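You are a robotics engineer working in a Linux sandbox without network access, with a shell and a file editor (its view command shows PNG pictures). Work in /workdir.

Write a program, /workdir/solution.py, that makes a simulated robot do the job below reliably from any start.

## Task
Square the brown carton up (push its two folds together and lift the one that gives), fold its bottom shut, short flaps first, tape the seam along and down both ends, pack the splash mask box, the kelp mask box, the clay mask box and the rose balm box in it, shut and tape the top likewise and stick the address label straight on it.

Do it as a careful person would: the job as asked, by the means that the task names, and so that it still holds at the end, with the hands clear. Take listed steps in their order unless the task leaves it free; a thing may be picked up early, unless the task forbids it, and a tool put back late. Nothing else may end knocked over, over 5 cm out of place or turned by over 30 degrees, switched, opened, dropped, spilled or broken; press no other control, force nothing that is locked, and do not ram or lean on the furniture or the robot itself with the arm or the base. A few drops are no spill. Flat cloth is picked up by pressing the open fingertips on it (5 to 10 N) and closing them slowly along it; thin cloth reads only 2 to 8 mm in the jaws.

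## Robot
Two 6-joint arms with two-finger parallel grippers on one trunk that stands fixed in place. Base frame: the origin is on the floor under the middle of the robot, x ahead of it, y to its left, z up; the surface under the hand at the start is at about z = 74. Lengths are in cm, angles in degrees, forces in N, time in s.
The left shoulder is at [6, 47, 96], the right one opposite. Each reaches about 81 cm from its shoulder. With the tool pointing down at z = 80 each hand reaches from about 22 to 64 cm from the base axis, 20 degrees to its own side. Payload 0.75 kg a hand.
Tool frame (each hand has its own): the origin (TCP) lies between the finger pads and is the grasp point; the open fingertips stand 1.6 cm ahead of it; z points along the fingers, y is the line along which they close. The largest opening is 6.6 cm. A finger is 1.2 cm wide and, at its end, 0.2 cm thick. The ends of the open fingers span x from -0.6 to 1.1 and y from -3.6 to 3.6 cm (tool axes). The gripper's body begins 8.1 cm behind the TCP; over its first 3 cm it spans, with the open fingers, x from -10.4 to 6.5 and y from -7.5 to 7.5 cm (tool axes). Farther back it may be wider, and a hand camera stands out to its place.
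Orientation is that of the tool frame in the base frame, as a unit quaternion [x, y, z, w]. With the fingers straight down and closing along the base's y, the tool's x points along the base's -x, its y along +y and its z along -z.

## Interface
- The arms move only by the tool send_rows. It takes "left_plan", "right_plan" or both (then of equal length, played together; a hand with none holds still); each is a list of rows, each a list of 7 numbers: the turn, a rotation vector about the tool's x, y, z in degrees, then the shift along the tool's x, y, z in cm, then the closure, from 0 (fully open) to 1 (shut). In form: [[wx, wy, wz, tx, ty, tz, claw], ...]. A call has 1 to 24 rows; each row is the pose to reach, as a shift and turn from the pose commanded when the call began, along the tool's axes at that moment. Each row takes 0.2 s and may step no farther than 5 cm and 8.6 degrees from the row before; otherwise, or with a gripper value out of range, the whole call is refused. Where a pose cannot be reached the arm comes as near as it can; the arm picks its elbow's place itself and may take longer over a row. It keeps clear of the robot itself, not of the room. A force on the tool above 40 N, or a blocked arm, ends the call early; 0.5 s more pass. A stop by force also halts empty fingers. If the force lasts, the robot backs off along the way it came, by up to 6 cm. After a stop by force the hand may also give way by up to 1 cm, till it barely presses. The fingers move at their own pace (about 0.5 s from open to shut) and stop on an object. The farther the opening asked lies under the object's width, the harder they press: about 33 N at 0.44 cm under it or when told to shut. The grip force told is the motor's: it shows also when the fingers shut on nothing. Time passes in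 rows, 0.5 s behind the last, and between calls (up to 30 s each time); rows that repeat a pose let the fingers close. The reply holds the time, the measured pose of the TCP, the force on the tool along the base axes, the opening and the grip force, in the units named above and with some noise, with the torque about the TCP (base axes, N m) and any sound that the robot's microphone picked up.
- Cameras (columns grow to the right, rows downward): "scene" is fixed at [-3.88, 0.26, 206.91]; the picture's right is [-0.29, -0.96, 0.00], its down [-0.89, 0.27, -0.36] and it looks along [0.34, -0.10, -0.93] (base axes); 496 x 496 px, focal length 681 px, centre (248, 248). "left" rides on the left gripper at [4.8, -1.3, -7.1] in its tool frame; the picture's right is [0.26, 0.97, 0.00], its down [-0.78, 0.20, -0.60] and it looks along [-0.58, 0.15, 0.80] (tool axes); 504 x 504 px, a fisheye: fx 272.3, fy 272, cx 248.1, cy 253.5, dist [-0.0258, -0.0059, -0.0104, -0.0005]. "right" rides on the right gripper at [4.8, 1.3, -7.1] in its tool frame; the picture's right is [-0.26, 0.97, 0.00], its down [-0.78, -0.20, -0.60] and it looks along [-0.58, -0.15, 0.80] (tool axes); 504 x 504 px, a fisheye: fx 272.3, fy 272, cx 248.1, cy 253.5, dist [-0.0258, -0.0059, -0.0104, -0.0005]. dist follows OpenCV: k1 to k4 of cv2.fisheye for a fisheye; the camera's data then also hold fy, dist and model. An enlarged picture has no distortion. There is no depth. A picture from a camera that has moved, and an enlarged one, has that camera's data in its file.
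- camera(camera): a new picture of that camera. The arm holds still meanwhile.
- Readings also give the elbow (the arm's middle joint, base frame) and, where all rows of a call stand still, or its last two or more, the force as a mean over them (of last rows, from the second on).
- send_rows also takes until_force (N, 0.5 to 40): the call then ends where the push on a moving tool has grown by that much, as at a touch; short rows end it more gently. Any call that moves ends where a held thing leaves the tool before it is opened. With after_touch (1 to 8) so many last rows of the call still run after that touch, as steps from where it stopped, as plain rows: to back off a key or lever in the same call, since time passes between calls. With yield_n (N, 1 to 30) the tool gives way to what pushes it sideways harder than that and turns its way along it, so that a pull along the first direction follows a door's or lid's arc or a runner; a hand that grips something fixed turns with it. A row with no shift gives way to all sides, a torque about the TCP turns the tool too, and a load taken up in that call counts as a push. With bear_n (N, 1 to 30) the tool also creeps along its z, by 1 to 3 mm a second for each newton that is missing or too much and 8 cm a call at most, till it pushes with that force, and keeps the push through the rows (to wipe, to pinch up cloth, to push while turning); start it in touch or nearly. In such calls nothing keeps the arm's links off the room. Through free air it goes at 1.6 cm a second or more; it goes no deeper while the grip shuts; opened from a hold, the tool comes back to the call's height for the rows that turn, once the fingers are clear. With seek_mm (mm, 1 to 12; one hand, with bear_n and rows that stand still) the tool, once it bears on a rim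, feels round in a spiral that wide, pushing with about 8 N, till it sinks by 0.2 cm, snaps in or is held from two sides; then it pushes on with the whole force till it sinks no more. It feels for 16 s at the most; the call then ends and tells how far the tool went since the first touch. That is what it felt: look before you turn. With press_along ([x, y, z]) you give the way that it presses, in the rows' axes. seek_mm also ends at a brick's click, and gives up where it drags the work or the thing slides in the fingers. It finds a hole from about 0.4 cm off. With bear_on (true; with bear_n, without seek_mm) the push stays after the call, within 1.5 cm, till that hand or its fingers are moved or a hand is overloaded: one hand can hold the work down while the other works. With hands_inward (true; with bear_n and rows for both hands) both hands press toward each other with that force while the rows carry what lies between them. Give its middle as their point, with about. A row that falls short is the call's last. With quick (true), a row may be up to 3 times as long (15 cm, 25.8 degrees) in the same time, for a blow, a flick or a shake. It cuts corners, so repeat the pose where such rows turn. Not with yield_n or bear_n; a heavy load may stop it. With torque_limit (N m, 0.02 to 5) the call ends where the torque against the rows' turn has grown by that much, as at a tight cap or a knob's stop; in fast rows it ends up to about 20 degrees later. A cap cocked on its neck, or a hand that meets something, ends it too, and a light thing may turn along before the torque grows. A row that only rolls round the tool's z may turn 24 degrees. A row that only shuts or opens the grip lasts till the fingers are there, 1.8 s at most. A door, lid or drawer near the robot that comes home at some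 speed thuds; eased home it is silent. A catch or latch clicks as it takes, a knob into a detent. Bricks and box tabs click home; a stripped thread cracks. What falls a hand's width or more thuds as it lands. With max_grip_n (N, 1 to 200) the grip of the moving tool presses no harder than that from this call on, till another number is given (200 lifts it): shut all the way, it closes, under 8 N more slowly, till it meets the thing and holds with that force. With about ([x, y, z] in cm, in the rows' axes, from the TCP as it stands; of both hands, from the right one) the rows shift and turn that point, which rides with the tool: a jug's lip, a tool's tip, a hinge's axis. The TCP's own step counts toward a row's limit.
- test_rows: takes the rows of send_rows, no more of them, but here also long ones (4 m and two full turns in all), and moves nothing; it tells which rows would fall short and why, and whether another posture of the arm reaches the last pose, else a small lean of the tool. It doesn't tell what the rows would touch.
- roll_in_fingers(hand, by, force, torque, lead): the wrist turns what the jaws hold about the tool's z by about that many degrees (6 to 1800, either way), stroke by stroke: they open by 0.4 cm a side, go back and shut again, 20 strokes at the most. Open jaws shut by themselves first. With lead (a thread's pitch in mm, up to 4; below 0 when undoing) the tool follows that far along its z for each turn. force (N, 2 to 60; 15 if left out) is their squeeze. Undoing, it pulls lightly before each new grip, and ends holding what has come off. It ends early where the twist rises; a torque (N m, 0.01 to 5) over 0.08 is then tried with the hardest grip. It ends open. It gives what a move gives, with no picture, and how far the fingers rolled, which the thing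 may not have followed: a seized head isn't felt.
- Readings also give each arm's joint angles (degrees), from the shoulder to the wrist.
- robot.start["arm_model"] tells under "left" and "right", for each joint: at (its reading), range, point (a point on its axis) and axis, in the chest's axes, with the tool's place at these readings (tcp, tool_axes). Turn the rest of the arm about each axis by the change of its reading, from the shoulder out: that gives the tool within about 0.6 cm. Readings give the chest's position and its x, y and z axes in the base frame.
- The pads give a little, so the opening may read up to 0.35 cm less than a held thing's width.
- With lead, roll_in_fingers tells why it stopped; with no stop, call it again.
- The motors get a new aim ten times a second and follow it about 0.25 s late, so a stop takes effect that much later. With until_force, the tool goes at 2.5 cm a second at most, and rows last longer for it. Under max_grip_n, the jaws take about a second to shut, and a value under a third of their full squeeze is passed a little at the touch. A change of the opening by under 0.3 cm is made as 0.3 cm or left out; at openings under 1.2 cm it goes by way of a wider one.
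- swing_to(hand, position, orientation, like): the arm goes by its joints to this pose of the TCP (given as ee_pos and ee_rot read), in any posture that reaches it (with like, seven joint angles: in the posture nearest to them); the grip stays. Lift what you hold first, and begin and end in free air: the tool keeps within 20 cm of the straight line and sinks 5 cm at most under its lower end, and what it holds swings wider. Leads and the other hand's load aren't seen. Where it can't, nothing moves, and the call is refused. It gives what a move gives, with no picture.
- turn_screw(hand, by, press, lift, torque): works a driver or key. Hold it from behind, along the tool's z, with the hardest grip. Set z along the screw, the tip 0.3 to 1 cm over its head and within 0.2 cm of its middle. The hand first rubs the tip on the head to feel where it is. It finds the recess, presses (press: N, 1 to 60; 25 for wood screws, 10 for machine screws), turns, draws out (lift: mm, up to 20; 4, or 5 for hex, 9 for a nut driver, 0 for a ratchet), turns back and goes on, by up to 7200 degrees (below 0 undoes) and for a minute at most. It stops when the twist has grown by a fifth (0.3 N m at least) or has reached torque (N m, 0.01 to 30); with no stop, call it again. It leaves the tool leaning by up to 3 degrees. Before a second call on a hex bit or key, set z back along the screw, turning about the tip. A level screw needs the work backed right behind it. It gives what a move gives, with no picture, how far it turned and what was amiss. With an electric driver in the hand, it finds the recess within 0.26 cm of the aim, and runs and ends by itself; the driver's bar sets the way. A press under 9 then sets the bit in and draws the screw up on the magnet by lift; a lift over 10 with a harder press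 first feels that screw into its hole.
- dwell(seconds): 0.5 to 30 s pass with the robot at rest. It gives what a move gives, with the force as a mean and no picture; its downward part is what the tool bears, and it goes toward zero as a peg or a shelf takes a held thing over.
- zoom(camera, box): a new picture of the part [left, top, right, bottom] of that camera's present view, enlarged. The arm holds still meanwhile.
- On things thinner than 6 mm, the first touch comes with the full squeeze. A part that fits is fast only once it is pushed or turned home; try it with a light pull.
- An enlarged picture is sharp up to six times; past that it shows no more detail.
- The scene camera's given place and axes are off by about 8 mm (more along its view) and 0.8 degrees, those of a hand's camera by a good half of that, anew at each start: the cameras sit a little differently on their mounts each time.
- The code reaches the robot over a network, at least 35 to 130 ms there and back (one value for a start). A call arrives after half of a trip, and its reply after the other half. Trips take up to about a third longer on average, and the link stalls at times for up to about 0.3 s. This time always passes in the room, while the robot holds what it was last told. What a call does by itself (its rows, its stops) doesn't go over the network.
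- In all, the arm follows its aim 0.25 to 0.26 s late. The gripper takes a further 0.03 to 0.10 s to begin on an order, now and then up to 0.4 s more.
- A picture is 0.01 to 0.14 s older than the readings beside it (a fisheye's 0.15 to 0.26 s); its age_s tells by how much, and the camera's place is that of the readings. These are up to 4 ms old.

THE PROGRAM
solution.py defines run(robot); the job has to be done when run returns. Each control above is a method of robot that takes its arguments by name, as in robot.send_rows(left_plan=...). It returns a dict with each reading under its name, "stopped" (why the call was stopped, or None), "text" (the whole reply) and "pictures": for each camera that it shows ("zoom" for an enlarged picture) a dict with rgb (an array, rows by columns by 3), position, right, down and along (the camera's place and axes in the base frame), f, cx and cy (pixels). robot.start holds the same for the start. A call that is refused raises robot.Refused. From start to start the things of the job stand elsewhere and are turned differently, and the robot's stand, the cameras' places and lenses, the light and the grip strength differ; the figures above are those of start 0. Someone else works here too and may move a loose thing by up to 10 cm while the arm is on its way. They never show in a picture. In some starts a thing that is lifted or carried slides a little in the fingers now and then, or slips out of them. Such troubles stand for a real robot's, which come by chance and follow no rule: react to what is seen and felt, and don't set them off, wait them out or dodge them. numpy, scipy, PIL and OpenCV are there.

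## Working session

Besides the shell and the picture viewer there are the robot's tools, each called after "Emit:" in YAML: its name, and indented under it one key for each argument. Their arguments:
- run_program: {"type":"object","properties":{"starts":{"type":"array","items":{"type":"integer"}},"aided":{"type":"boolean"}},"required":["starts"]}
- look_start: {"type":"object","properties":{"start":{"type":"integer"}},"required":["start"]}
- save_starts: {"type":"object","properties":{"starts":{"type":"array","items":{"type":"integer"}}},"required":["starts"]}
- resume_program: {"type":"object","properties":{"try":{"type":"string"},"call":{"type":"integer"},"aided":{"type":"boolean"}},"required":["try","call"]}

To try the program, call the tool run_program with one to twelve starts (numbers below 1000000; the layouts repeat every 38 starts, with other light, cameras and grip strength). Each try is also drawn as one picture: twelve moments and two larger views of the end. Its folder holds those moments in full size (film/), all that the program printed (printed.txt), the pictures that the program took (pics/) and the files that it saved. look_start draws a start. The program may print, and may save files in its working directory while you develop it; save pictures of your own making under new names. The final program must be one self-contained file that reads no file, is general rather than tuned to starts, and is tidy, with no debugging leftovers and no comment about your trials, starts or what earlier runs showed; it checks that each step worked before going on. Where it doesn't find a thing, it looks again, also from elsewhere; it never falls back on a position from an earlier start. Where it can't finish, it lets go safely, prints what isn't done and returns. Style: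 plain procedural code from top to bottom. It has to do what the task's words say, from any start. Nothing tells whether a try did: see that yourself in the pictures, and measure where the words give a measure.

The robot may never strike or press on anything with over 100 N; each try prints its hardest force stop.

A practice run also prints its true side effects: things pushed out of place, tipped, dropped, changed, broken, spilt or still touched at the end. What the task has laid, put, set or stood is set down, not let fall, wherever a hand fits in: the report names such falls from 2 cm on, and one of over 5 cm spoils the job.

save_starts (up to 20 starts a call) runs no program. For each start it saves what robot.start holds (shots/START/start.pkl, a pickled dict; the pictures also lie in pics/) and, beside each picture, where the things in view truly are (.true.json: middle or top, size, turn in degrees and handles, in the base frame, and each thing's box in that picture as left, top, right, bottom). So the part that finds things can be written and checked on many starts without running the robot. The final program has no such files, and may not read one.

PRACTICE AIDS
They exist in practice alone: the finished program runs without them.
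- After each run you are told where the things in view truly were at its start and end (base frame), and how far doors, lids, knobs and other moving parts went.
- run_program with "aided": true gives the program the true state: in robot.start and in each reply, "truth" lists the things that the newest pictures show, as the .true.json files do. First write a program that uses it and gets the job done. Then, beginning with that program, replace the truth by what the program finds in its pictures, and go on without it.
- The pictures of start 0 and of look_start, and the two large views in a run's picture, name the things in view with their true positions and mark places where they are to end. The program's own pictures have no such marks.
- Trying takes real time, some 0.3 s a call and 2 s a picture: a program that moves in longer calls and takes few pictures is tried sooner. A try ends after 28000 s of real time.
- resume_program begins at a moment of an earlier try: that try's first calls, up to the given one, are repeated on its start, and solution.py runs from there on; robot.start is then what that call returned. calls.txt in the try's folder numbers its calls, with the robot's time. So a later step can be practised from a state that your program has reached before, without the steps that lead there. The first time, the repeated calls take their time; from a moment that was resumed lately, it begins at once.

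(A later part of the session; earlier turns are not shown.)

View /workdir/view/a.png

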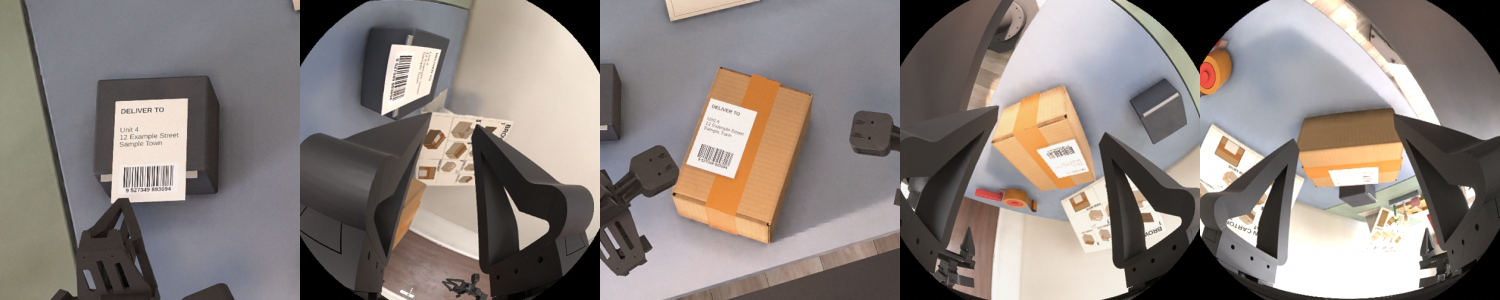

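```bash
cd /workdir; cat src/g_flaps.py src/h_over.py; cat dev/mock.py dev/mocks.sh; cat dev/ed.py
```

```text
# ---------------------------------------------------------------- folding flaps

SPIN = vec(0, 0, -9)  # how spreading its long flaps turns the carton
SPREAD = {'on its flaps': (-40, 3), 'upright': (-72, 30)}  # how far and for how many seconds


def flap_pose(frame, hand, k, angle, radius, off, tilt, flare=0, back=0):
    """The fingertips `off` outside flap k, which stands at that angle, and `back` toward the hand's
    end of the carton; the hand leans by `tilt` toward that end and by `flare` toward its side."""
    s, inward = SIDE[hand], heading(90 + 90 * k)
    crease = HINGE[k % 2] * Z - inward * ((BREADTH, LENGTH)[k % 2] + CARD) / 2
    tip = crease + radius * (cos(angle) * Z + sin(angle) * inward) + off * (sin(angle) * Z - cos(angle) * inward)
    axes = turn(-s * flare * X) @ tool(s * sin(tilt) * X - cos(tilt) * Z, X if k == 3 else -X)
    return leaning(hand, frame[0] + frame[1] @ (tip - s * back * X), frame[1] @ axes)


def spreading_way(frame, hand):
    last = SPREAD[S.stance][0]
    arc = [(a, 6, -0.55 - max(0, 0.7 + a / 35)) for a in np.linspace(0, last, 2 - int(last / 6))]
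    return [flap_pose(frame, hand, 1 + SIDE[hand], a, radius, off, 33, max(0, -a - 40) / 2, max(-0.3 + a / 12, -1.8))
            for a, radius, off in [(0, 11, -2.4), (0, 6, -2.4)] + arc]


def short_way(frame, hand):
    arc = [(a, np.interp(a, (40, 110), (5.7, 4.7)), 0.9) for a in np.linspace(0, 148, 17)]
    return [flap_pose(frame, hand, 2 + SIDE[hand], *spot, 10) for spot in [(0, 11, 3), (0, 5.7, 2.5)] + arc]


def long_way(frame, hand):
    first, lean = min(S.upper[1 + SIDE[hand]], 30), (36, 14) if hand == 'left' else (15, 27)
    arc = [(a, np.interp(a, (50, 90), (5.7, 5)), 0.45) for a in np.linspace(first, 98, 17)]
    return [flap_pose(frame, hand, 1 + SIDE[hand], *spot, *lean) for spot in [(first, 11, 3), (first, 5.7, 2)] + arc]


def aside(hand, pose):
    return shifted(pose, 7 * unit((shoulder(hand) - pose[0]) * vec(1, 1, 0)) + Z)


def bend(ways, most, seconds):
    """Bends two opposite flaps at once, holds them so that the creases set, and lets them go."""
    for hand in HANDS:
        grip(hand, 1)
        travel(hand, aside(hand, ways[hand][0]))
    go({hand: way[:2] for hand, way in ways.items()}, step=2.5)
    done = work({hand: way[2:] + way[-1:] for hand, way in ways.items()}, most)
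    status('left', 'bent'); status('right'); tell() #dev
    for left in range(seconds * done, 0, -30):
        dwell(min(left, 30))
    ease(*HANDS)
    move({hand: (way[-3:1:-2] if done else []) + [way[0], aside(hand, way[0])] for hand, way in ways.items()}, step=2.5)


def crease(flaps, way, spot, most, seconds, rest, enough):
    """Bends a pair of flaps till they rest at about that angle, `enough` at the least. Where the
    arms don't reach them, the carton is first slid to the spot."""
    for tries in range(4):
        if all((S.upper[k] - enough) * rest > 0 for k in flaps):
            return
        if tries < 3:
            log('crease', way.__name__, ['%.1f' % leeway(hand, way(carton_frame(), hand)) for hand in HANDS]) #dev
            if min(leeway(hand, way(carton_frame(), hand)) for hand in HANDS) < 0.3:
                slide_carton(spot)
            bend({hand: way(carton_frame(), hand) for hand in HANDS}, most, seconds)
            note_carton(S.spot['carton'], S.stance, S.corner, [rest if k in flaps else S.upper[k] for k in range(4)])
            see_carton(flaps=range(4))
    raise Failed('the flaps do not stay bent')


def spread_flaps(spot):
    """Bends the long flaps outward, so that a hand fits between them."""
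    last, seconds = SPREAD[S.stance]
    crease((0, 2), spreading_way, spot - SPIN, 14, seconds, 0.55 * last, 0.6 * last + 13)


def fold_flaps(spot):
    """Folds the short flaps in, then the long ones over them."""
    if min(S.upper[1], S.upper[3]) < 76 and not S.packed:
        spread_flaps(spot)
    crease((1, 3), short_way, spot, 12, 60 if S.packed else 30, 88, 76)
    crease((0, 2), long_way, spot, 14, 30, 53, 40)


# ---------------------------------------------------------------- the carton between both hands

SIDE_WALL, END, TOP = BREADTH / 2 + CARD, LENGTH / 2 + CARD, HINGE[0] + CARD / 2  # from its middle


def across(poses):
    """From the right hand's fingertips to the left one's."""
    left, right = (poses[hand][0] + poses[hand][1] @ TIP for hand in HANDS)
    return left - right


def apart(poses, by, up=0):
    return {hand: shifted(poses[hand], SIDE[hand] * by * unit(across(poses)) + up * Z) for hand in HANDS}


def hug(steps, claw, force):
    """Takes the carton between the fingertips through these pairs of poses, or till it slips.
    Returns the share of the way that it went."""
    for hand in HANDS:
        grip(hand, claw)
        travel(hand, apart(steps[0], 3, 6)[hand])
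    go(apart(steps[0], 2.5))
    go(apart(steps[0], 0.8), step=1)
    move(apart(steps[0], -0.4), step=0.3, hold=1)
    for k, poses in enumerate(steps):
        held = move(apart(poses, -0.4), 1.5, 6, hold=3 * (k in (0, len(steps) - 1)),
                    pushes={hand: -SIDE[hand] * force * unit(across(poses)) for hand in HANDS}) \
            and norm(tip_of('left') - tip_of('right')) > norm(across(poses)) - 2
        if k % 9 == 0 or not held or k == len(steps) - 1: log(k, 'span %.1f' % (norm(tip_of('left') - tip_of('right')) - norm(across(poses))), lag('left'), lag('right')); tell() #dev
        if not held:
            break
    move(apart(S.aim, 0.4), hold=2, pushes={hand: 0 * Z for hand in HANDS})
    move({hand: [apart(S.aim, 2.5, up)[hand] for up in (0, 8)] for hand in HANDS}, step=2)
    return k / (len(steps) - 1)


def on_the_way(start, end):
    """Spots some 4 cm or 20 degrees apart."""
    return np.linspace(start, end, 2 + int(norm((end - start) * vec(1, 1, 0.2)) / 4))


def sliding_way(start, end):
    """Pairs of poses with the shut fingertips on two opposite walls, and the arms' room on them."""
    frames = [on_table('carton', x) for x in on_the_way(start, end)]
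    around, flaps, results = others('carton', *S.packed), model_of('carton')(start)[4:8], []
    for wall in (SIDE_WALL * Y, -END * X):
        best = {}
        for hand, s in SIDE.items():
            inward = -s * unit(wall)
            ways = [[attach(frame, by_tip(s * wall + 2.5 * Z - 0.15 * inward,
                                          jaws(turn(spin * inward) @ (inward - slope * Z), side * inward)))
                     for frame in frames] for slope, spin, side in product((0.85, 1.2), (0, 12, -12, 25, -25, 50, -50), (1, -1))]
            rooms = [min(3, leeway(hand, [shifted(way[0], 8 * Z), *way, shifted(way[-1], 8 * Z)]) - 0.5,
                         *(clearance(hand_parts(shifted(pose, -2 * frames[0][1] @ inward), 0), around) for pose in way),
                         gap_between(hand_parts(way[0], 0), flaps) + 1) for way in ways]
            best[hand] = max(zip(rooms, ways), key=lambda pair: pair[0])
        results.append(([dict(zip(HANDS, pair)) for pair in zip(*(best[hand][1] for hand in HANDS))],
                        min(best[hand][0] for hand in HANDS)))
    return max(results, key=lambda result: result[1])


def slide_carton(x):
    """Slides the standing carton to x, y and yaw, unless it is there."""
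    for tries in range(4):
        start = S.spot['carton']
        if norm((x - start) * vec(1, 1, 0.4)) < 1.5 + 0.5 * tries:
            return
        steps, room = sliding_way(start, x)
        log('slide', x, 'room %.1f' % room, across(steps[0])) #dev
        if room < -0.4 or tries == 3:
            raise Failed('the carton can not be slid to where the arms reach it')
        note('carton', start + (x - start) * hug(steps, 1, 8))
        see_carton()


def side_poses(x, height, roll):
    """The open fingertips on the long walls, with the carton rolled over its end."""
    level, lean = about_z(x[2]), 7 * cos(roll)
    return {hand: by_tip(vec(*x[:2], S.table + height) + s * SIDE_WALL * level[:, 1],
                         level @ about_y(-roll) @ tool(vec(0, -s * cos(lean), -sin(lean)), Z))
            for hand, s in SIDE.items()}


def overturning_way(x):
    low, last = STANCES['on its flaps'] - 1.8, STANCES['upright'] + 1.8
    return [side_poses(x, height, 0) for height in (low, low + 2, low + 7)] \
        + [side_poses(x, 24, roll) for roll in range(0, 181, 15)] \
        + [side_poses(x, height, 180) for height in (18, 12, last + 2, last + 0.7, last - 0.3)]


def turn_over():
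    """Lifts the carton off its flaps, rolls it over and stands it on its bottom."""
    for _ in range(3):
        if S.stance == 'upright':
            return
        slide_carton(S.turning)
        if hug(overturning_way(S.spot['carton']), 0, 10) > 0.45:
            note_carton(S.spot['carton'], 'upright', 180 - S.corner, OPEN)
        see_carton(flaps=range(4) if S.stance == 'upright' else ())
    raise Failed('the carton slips from between the hands')
# kinematic mock: python3 dev/mock.py [-v] layouts...
exec(open('/workdir/dev/off.py').read())
import traceback,io
V='-v' in sys.argv;OUT=[];rng=np.random.default_rng(0)
def log(*a):
    t=' '.join(str(k) for k in a);OUT.append(t)
    if V: print(t,flush=True)
def status(*a):pass
tell=where=save=dwell=status
def truth():return {}
def pose_of(h):return S.aim[h]
def joints(h):return inverse(h,S.aim[h])
def forget(h):S.push[h]=np.zeros(3)
def settle(*a,**k):pass
def width(h):
    if h in S.carrying: return 2.2 if S.carrying[h]=='gun' else size_of(S.carrying[h])[1]
    return max(6.6*(1-S.claw[h]),.3)
def holds(h,s):return True
WARN={}
def warn(kind,val):
    st=[f.name for f in traceback.extract_stack() if f.name not in('warn','send','_travel','move','go','shift','swing','work','<genexpr>','<lambda>')]
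    k=(kind,st[-2]+'.'+st[-1]);WARN[k]=min(WARN.get(k,9),val)
def send(paths,claws=None,pushes=None,**o):
    S.claw.update(claws or {});st=[f.name for f in traceback.extract_stack()];n=max(map(len,paths.values()));S.reply['t']+=n*.2+.7
    for h,path in paths.items():
        q=np.array([inverse(h,p) for p in [S.aim[h]]+path])
        lw=min((q-LIMITS[:,0]).min()/5,(LIMITS[:,1]-q).min()/5,*(slack(h,p) for p in path))
        if lw<.3 and 'travel' not in st or lw<-.5: warn('reach '+h[0],lw)
        if np.abs(np.diff(q,axis=0)).max()>60: warn('flip '+h[0],0)
        if 'travel' not in st:
            skip=['carton']*(not any(k in st for k in('pick','set_down','drag_box','take_gun','return_gun')))+S.packed+['feeder']*('stick_label' in st and S.reply['t']<S.__dict__.get('tl',1e9))
            skip+=[S.cur]*any(k in st for k in('pick','set_down','drag_box'))+['gun']*any(k in st for k in('take_gun','return_gun'))
            for k in range(len(path)-1,-1,-3):
                o_=OTHER[h];op=paths[o_][min(k,len(paths[o_])-1)] if o_ in paths else S.aim[o_];me=limb(h,path[k])
                for name,parts in list(S.parts.items())+[('arm',limb(o_,op))]:
                    if name not in skip:
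                        g=gap_between(me,parts)
                        if g<0: warn('hit '+h[0]+' '+name[:6],g)
                P=cloud(me);g=off_platform(P)
                if g<0: warn('platform '+h[0],g)
                if P[:,2].min()<S.table-.9 and 'return_gun' not in st: warn('table '+h[0],P[:,2].min()-S.table)
    S.aim.update({h:p[-1] for h,p in paths.items()});S.heard+='rip';return True
def glance(*a):return []
def overview(*a):return None
def confirm(name,v):S.cur=name;return True
def fit(m,x,*a,**k):return np.array(x,float),.7-1e-6*np.abs(x).sum()
def check_carton():
    for n,p in S.parts.items():
        if n!='carton' and n not in S.packed and gap_between(p,S.parts['carton'])<0.3: warn('carton on '+n[:6],gap_between(p,S.parts['carton']))
def see_carton(flaps=(),changes=()):
    st=[f.name for f in traceback.extract_stack()]
    note('carton',S.spot['carton']+SPIN*('spread_flaps' in st and 'slide_carton' not in st)+NOISE*rng.normal(size=3)*vec(.5,.5,2)*(st[-2]!='put_in'));check_carton();watch();return []
def why(h,pose):
    L=limb(h,pose);P=cloud(L);o=OTHER[h]
    g={n[:4]:gap_between(L,p) for n,p in S.parts.items() if p};g['arm']=gap_between(L,limb(o,S.aim[o])+links(o,joints(o)));g['table']=P[:,2].min()-S.table;g['plat']=off_platform(P)
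    return ' '.join('%s %.1f'%k for k in g.items() if k[1]<2.5)
_travel=travel
def travel(h,pose):
    try:_travel(h,pose)
    except Failed as e: raise Failed(f'{e} [from {why(h,S.aim[h])} | to {why(h,pose)} lw {leeway(h,[pose]):.1f} C{S.spot["carton"]}]')
def explain(ways,cartons):
    fixed={n[:4]:p for n,p in S.parts.items() if n!='carton' and n not in BOXES and p};o=[]
    for i,(h,op,way) in enumerate(ways):
        for k,p in enumerate(way):
            P=hand_parts(p,op);g={n:gap_between(P,q) for n,q in fixed.items()};g['plat']=off_platform(cloud(P))+.5;g['lw']=leeway(h,[p]);o+=[f'{i}{h[0]}{k}:{n}{v:.1f}' for n,v in g.items() if v<1.3]
    if cartons: o+=[f'C:{n}{gap_between(cartons,q):.1f}' for n,q in fixed.items() if gap_between(cartons,q)<1.3]
    return ' '.join(o)
_needs=needs
def needs(ways,cartons):
    global LAST;LAST=ways,cartons;return _needs(ways,cartons)
def resume(s):
    S.__dict__.update(pickle.load(open(f'/tmp/mock{s}.pkl','rb')));S.robot=SimpleNamespace(Refused=ZeroDivisionError)
def topmap(layers,tag=''):
    k=4;xs=np.arange(80,15,-1/k);ys=np.arange(50,-85,-1/k);im=np.full((len(xs),len(ys),3),255,np.uint8)
    G=np.stack(np.meshgrid(xs,ys,S.table+vec(.5,4.5),indexing='ij'),-1)
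    im[(xs>S.near)[:,None]&((ys>S.span[0])&(ys<S.span[1]))]=235
    for parts,col in layers+[(p,(150,100,50) if n=='carton' else (0,0,200) if n in BOXES else (0,0,0)) for n,p in S.parts.items()]:
        parts=[p for p in parts if cloud([p])[:,2].min()<S.table+8]
        if parts: m=gaps(G,parts).min(2)<.2;im[m]=(.4*im[m]+.6*vec(*col)).astype(np.uint8)
    for n in BOXES: cv2.putText(im,n[0],(int((50-S.spot[n][1])*k)-4,int((80-S.spot[n][0])*k)+4),0,.5,(255,255,0),1)
    cv2.putText(im,str(tag),(5,15),0,.5,(0,0,0),1);return im
NOISE=float(next((a[2:] for a in sys.argv if a.startswith('-n')),0))
def mock(s):
    layout(s);WARN.clear();OUT.clear()
    if s in(6,7,20,22,28,31,35):
        y=cloud(S.parts['carton'])[:,1].min();note('gun',vec(S.spot['gun'][0],y-12,12))
    S.robot=SimpleNamespace(Refused=ZeroDivisionError);S.reply={'t':0};S.heard='';S.claw={h:0 for h in HANDS};S.point={h:TIP for h in HANDS};S.carrying={};S.home=None;S.cur=None
    S.aim={h:forward(h,AWAY) for h in HANDS};S.push={h:np.zeros(3) for h in HANDS};t0=time.process_time();res='OK'
    for text,step in STEPS[1:]:
        try: step()
        except Failed as e: res=f'FAIL {text}: {e} @'+'.'.join(f.name for f in traceback.extract_tb(e.__traceback__)[-3:]);break
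    n=lambda w:sum(t.startswith(w) for t in OUT)
    print(s,res,'shifts',n('shift'),'drags',n('drag '),'cdrag',n('squaring spot'),'slides',n('slide'),'cpu %d'%(time.process_time()-t0),'; '.join(f'{k[0]} {k[1]} {v:.1f}' for k,v in WARN.items()),flush=True)
    open(f'/tmp/mock{s}.txt','w').write('\n'.join(OUT)+'\n');pickle.dump({k:v for k,v in S.__dict__.items() if k!='robot'},open(f'/tmp/mock{s}.pkl','wb'))
if __name__=='__main__':
    for s in [int(a) for a in sys.argv[1:] if a[0]!='-'] or range(38): mock(s)
#!/bin/bash
# usage: mocks.sh [flags] layouts...
cd /workdir; F=(); A=(); B=(); k=0
for a in "$@"; do if [[ $a == -* ]]; then F+=($a); fi; done
L=$(for a in "$@"; do [[ $a == -* ]] || echo $a; done); [ -z "$L" ] && L=$(seq 0 37)
echo $L | tr ' ' '\n' | OMP_NUM_THREADS=1 xargs -P2 -n3 timeout 200 python3 dev/mock.py ${F[@]} 2>&1 | sort -n | sed 's/ shifts / s/; s/ drags / d/; s/ cdrag / c/; s/ slides / l/; s/mock\.//'
def sub(path, old, new, count=1):
    path='/workdir/src/'+path if '/' not in path else path
    s=open(path).read()
    assert s.count(old)>=1,(path,old[:60])
    open(path,'w').write(s.replace(old,new,count))
def cut(path, a, b, new):
    path='/workdir/src/'+path if '/' not in path else path
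    s=open(path).read();i=s.index(a);j=s.index(b,i) if b else len(s)
    open(path,'w').write(s[:i]+new+s[j:])
```

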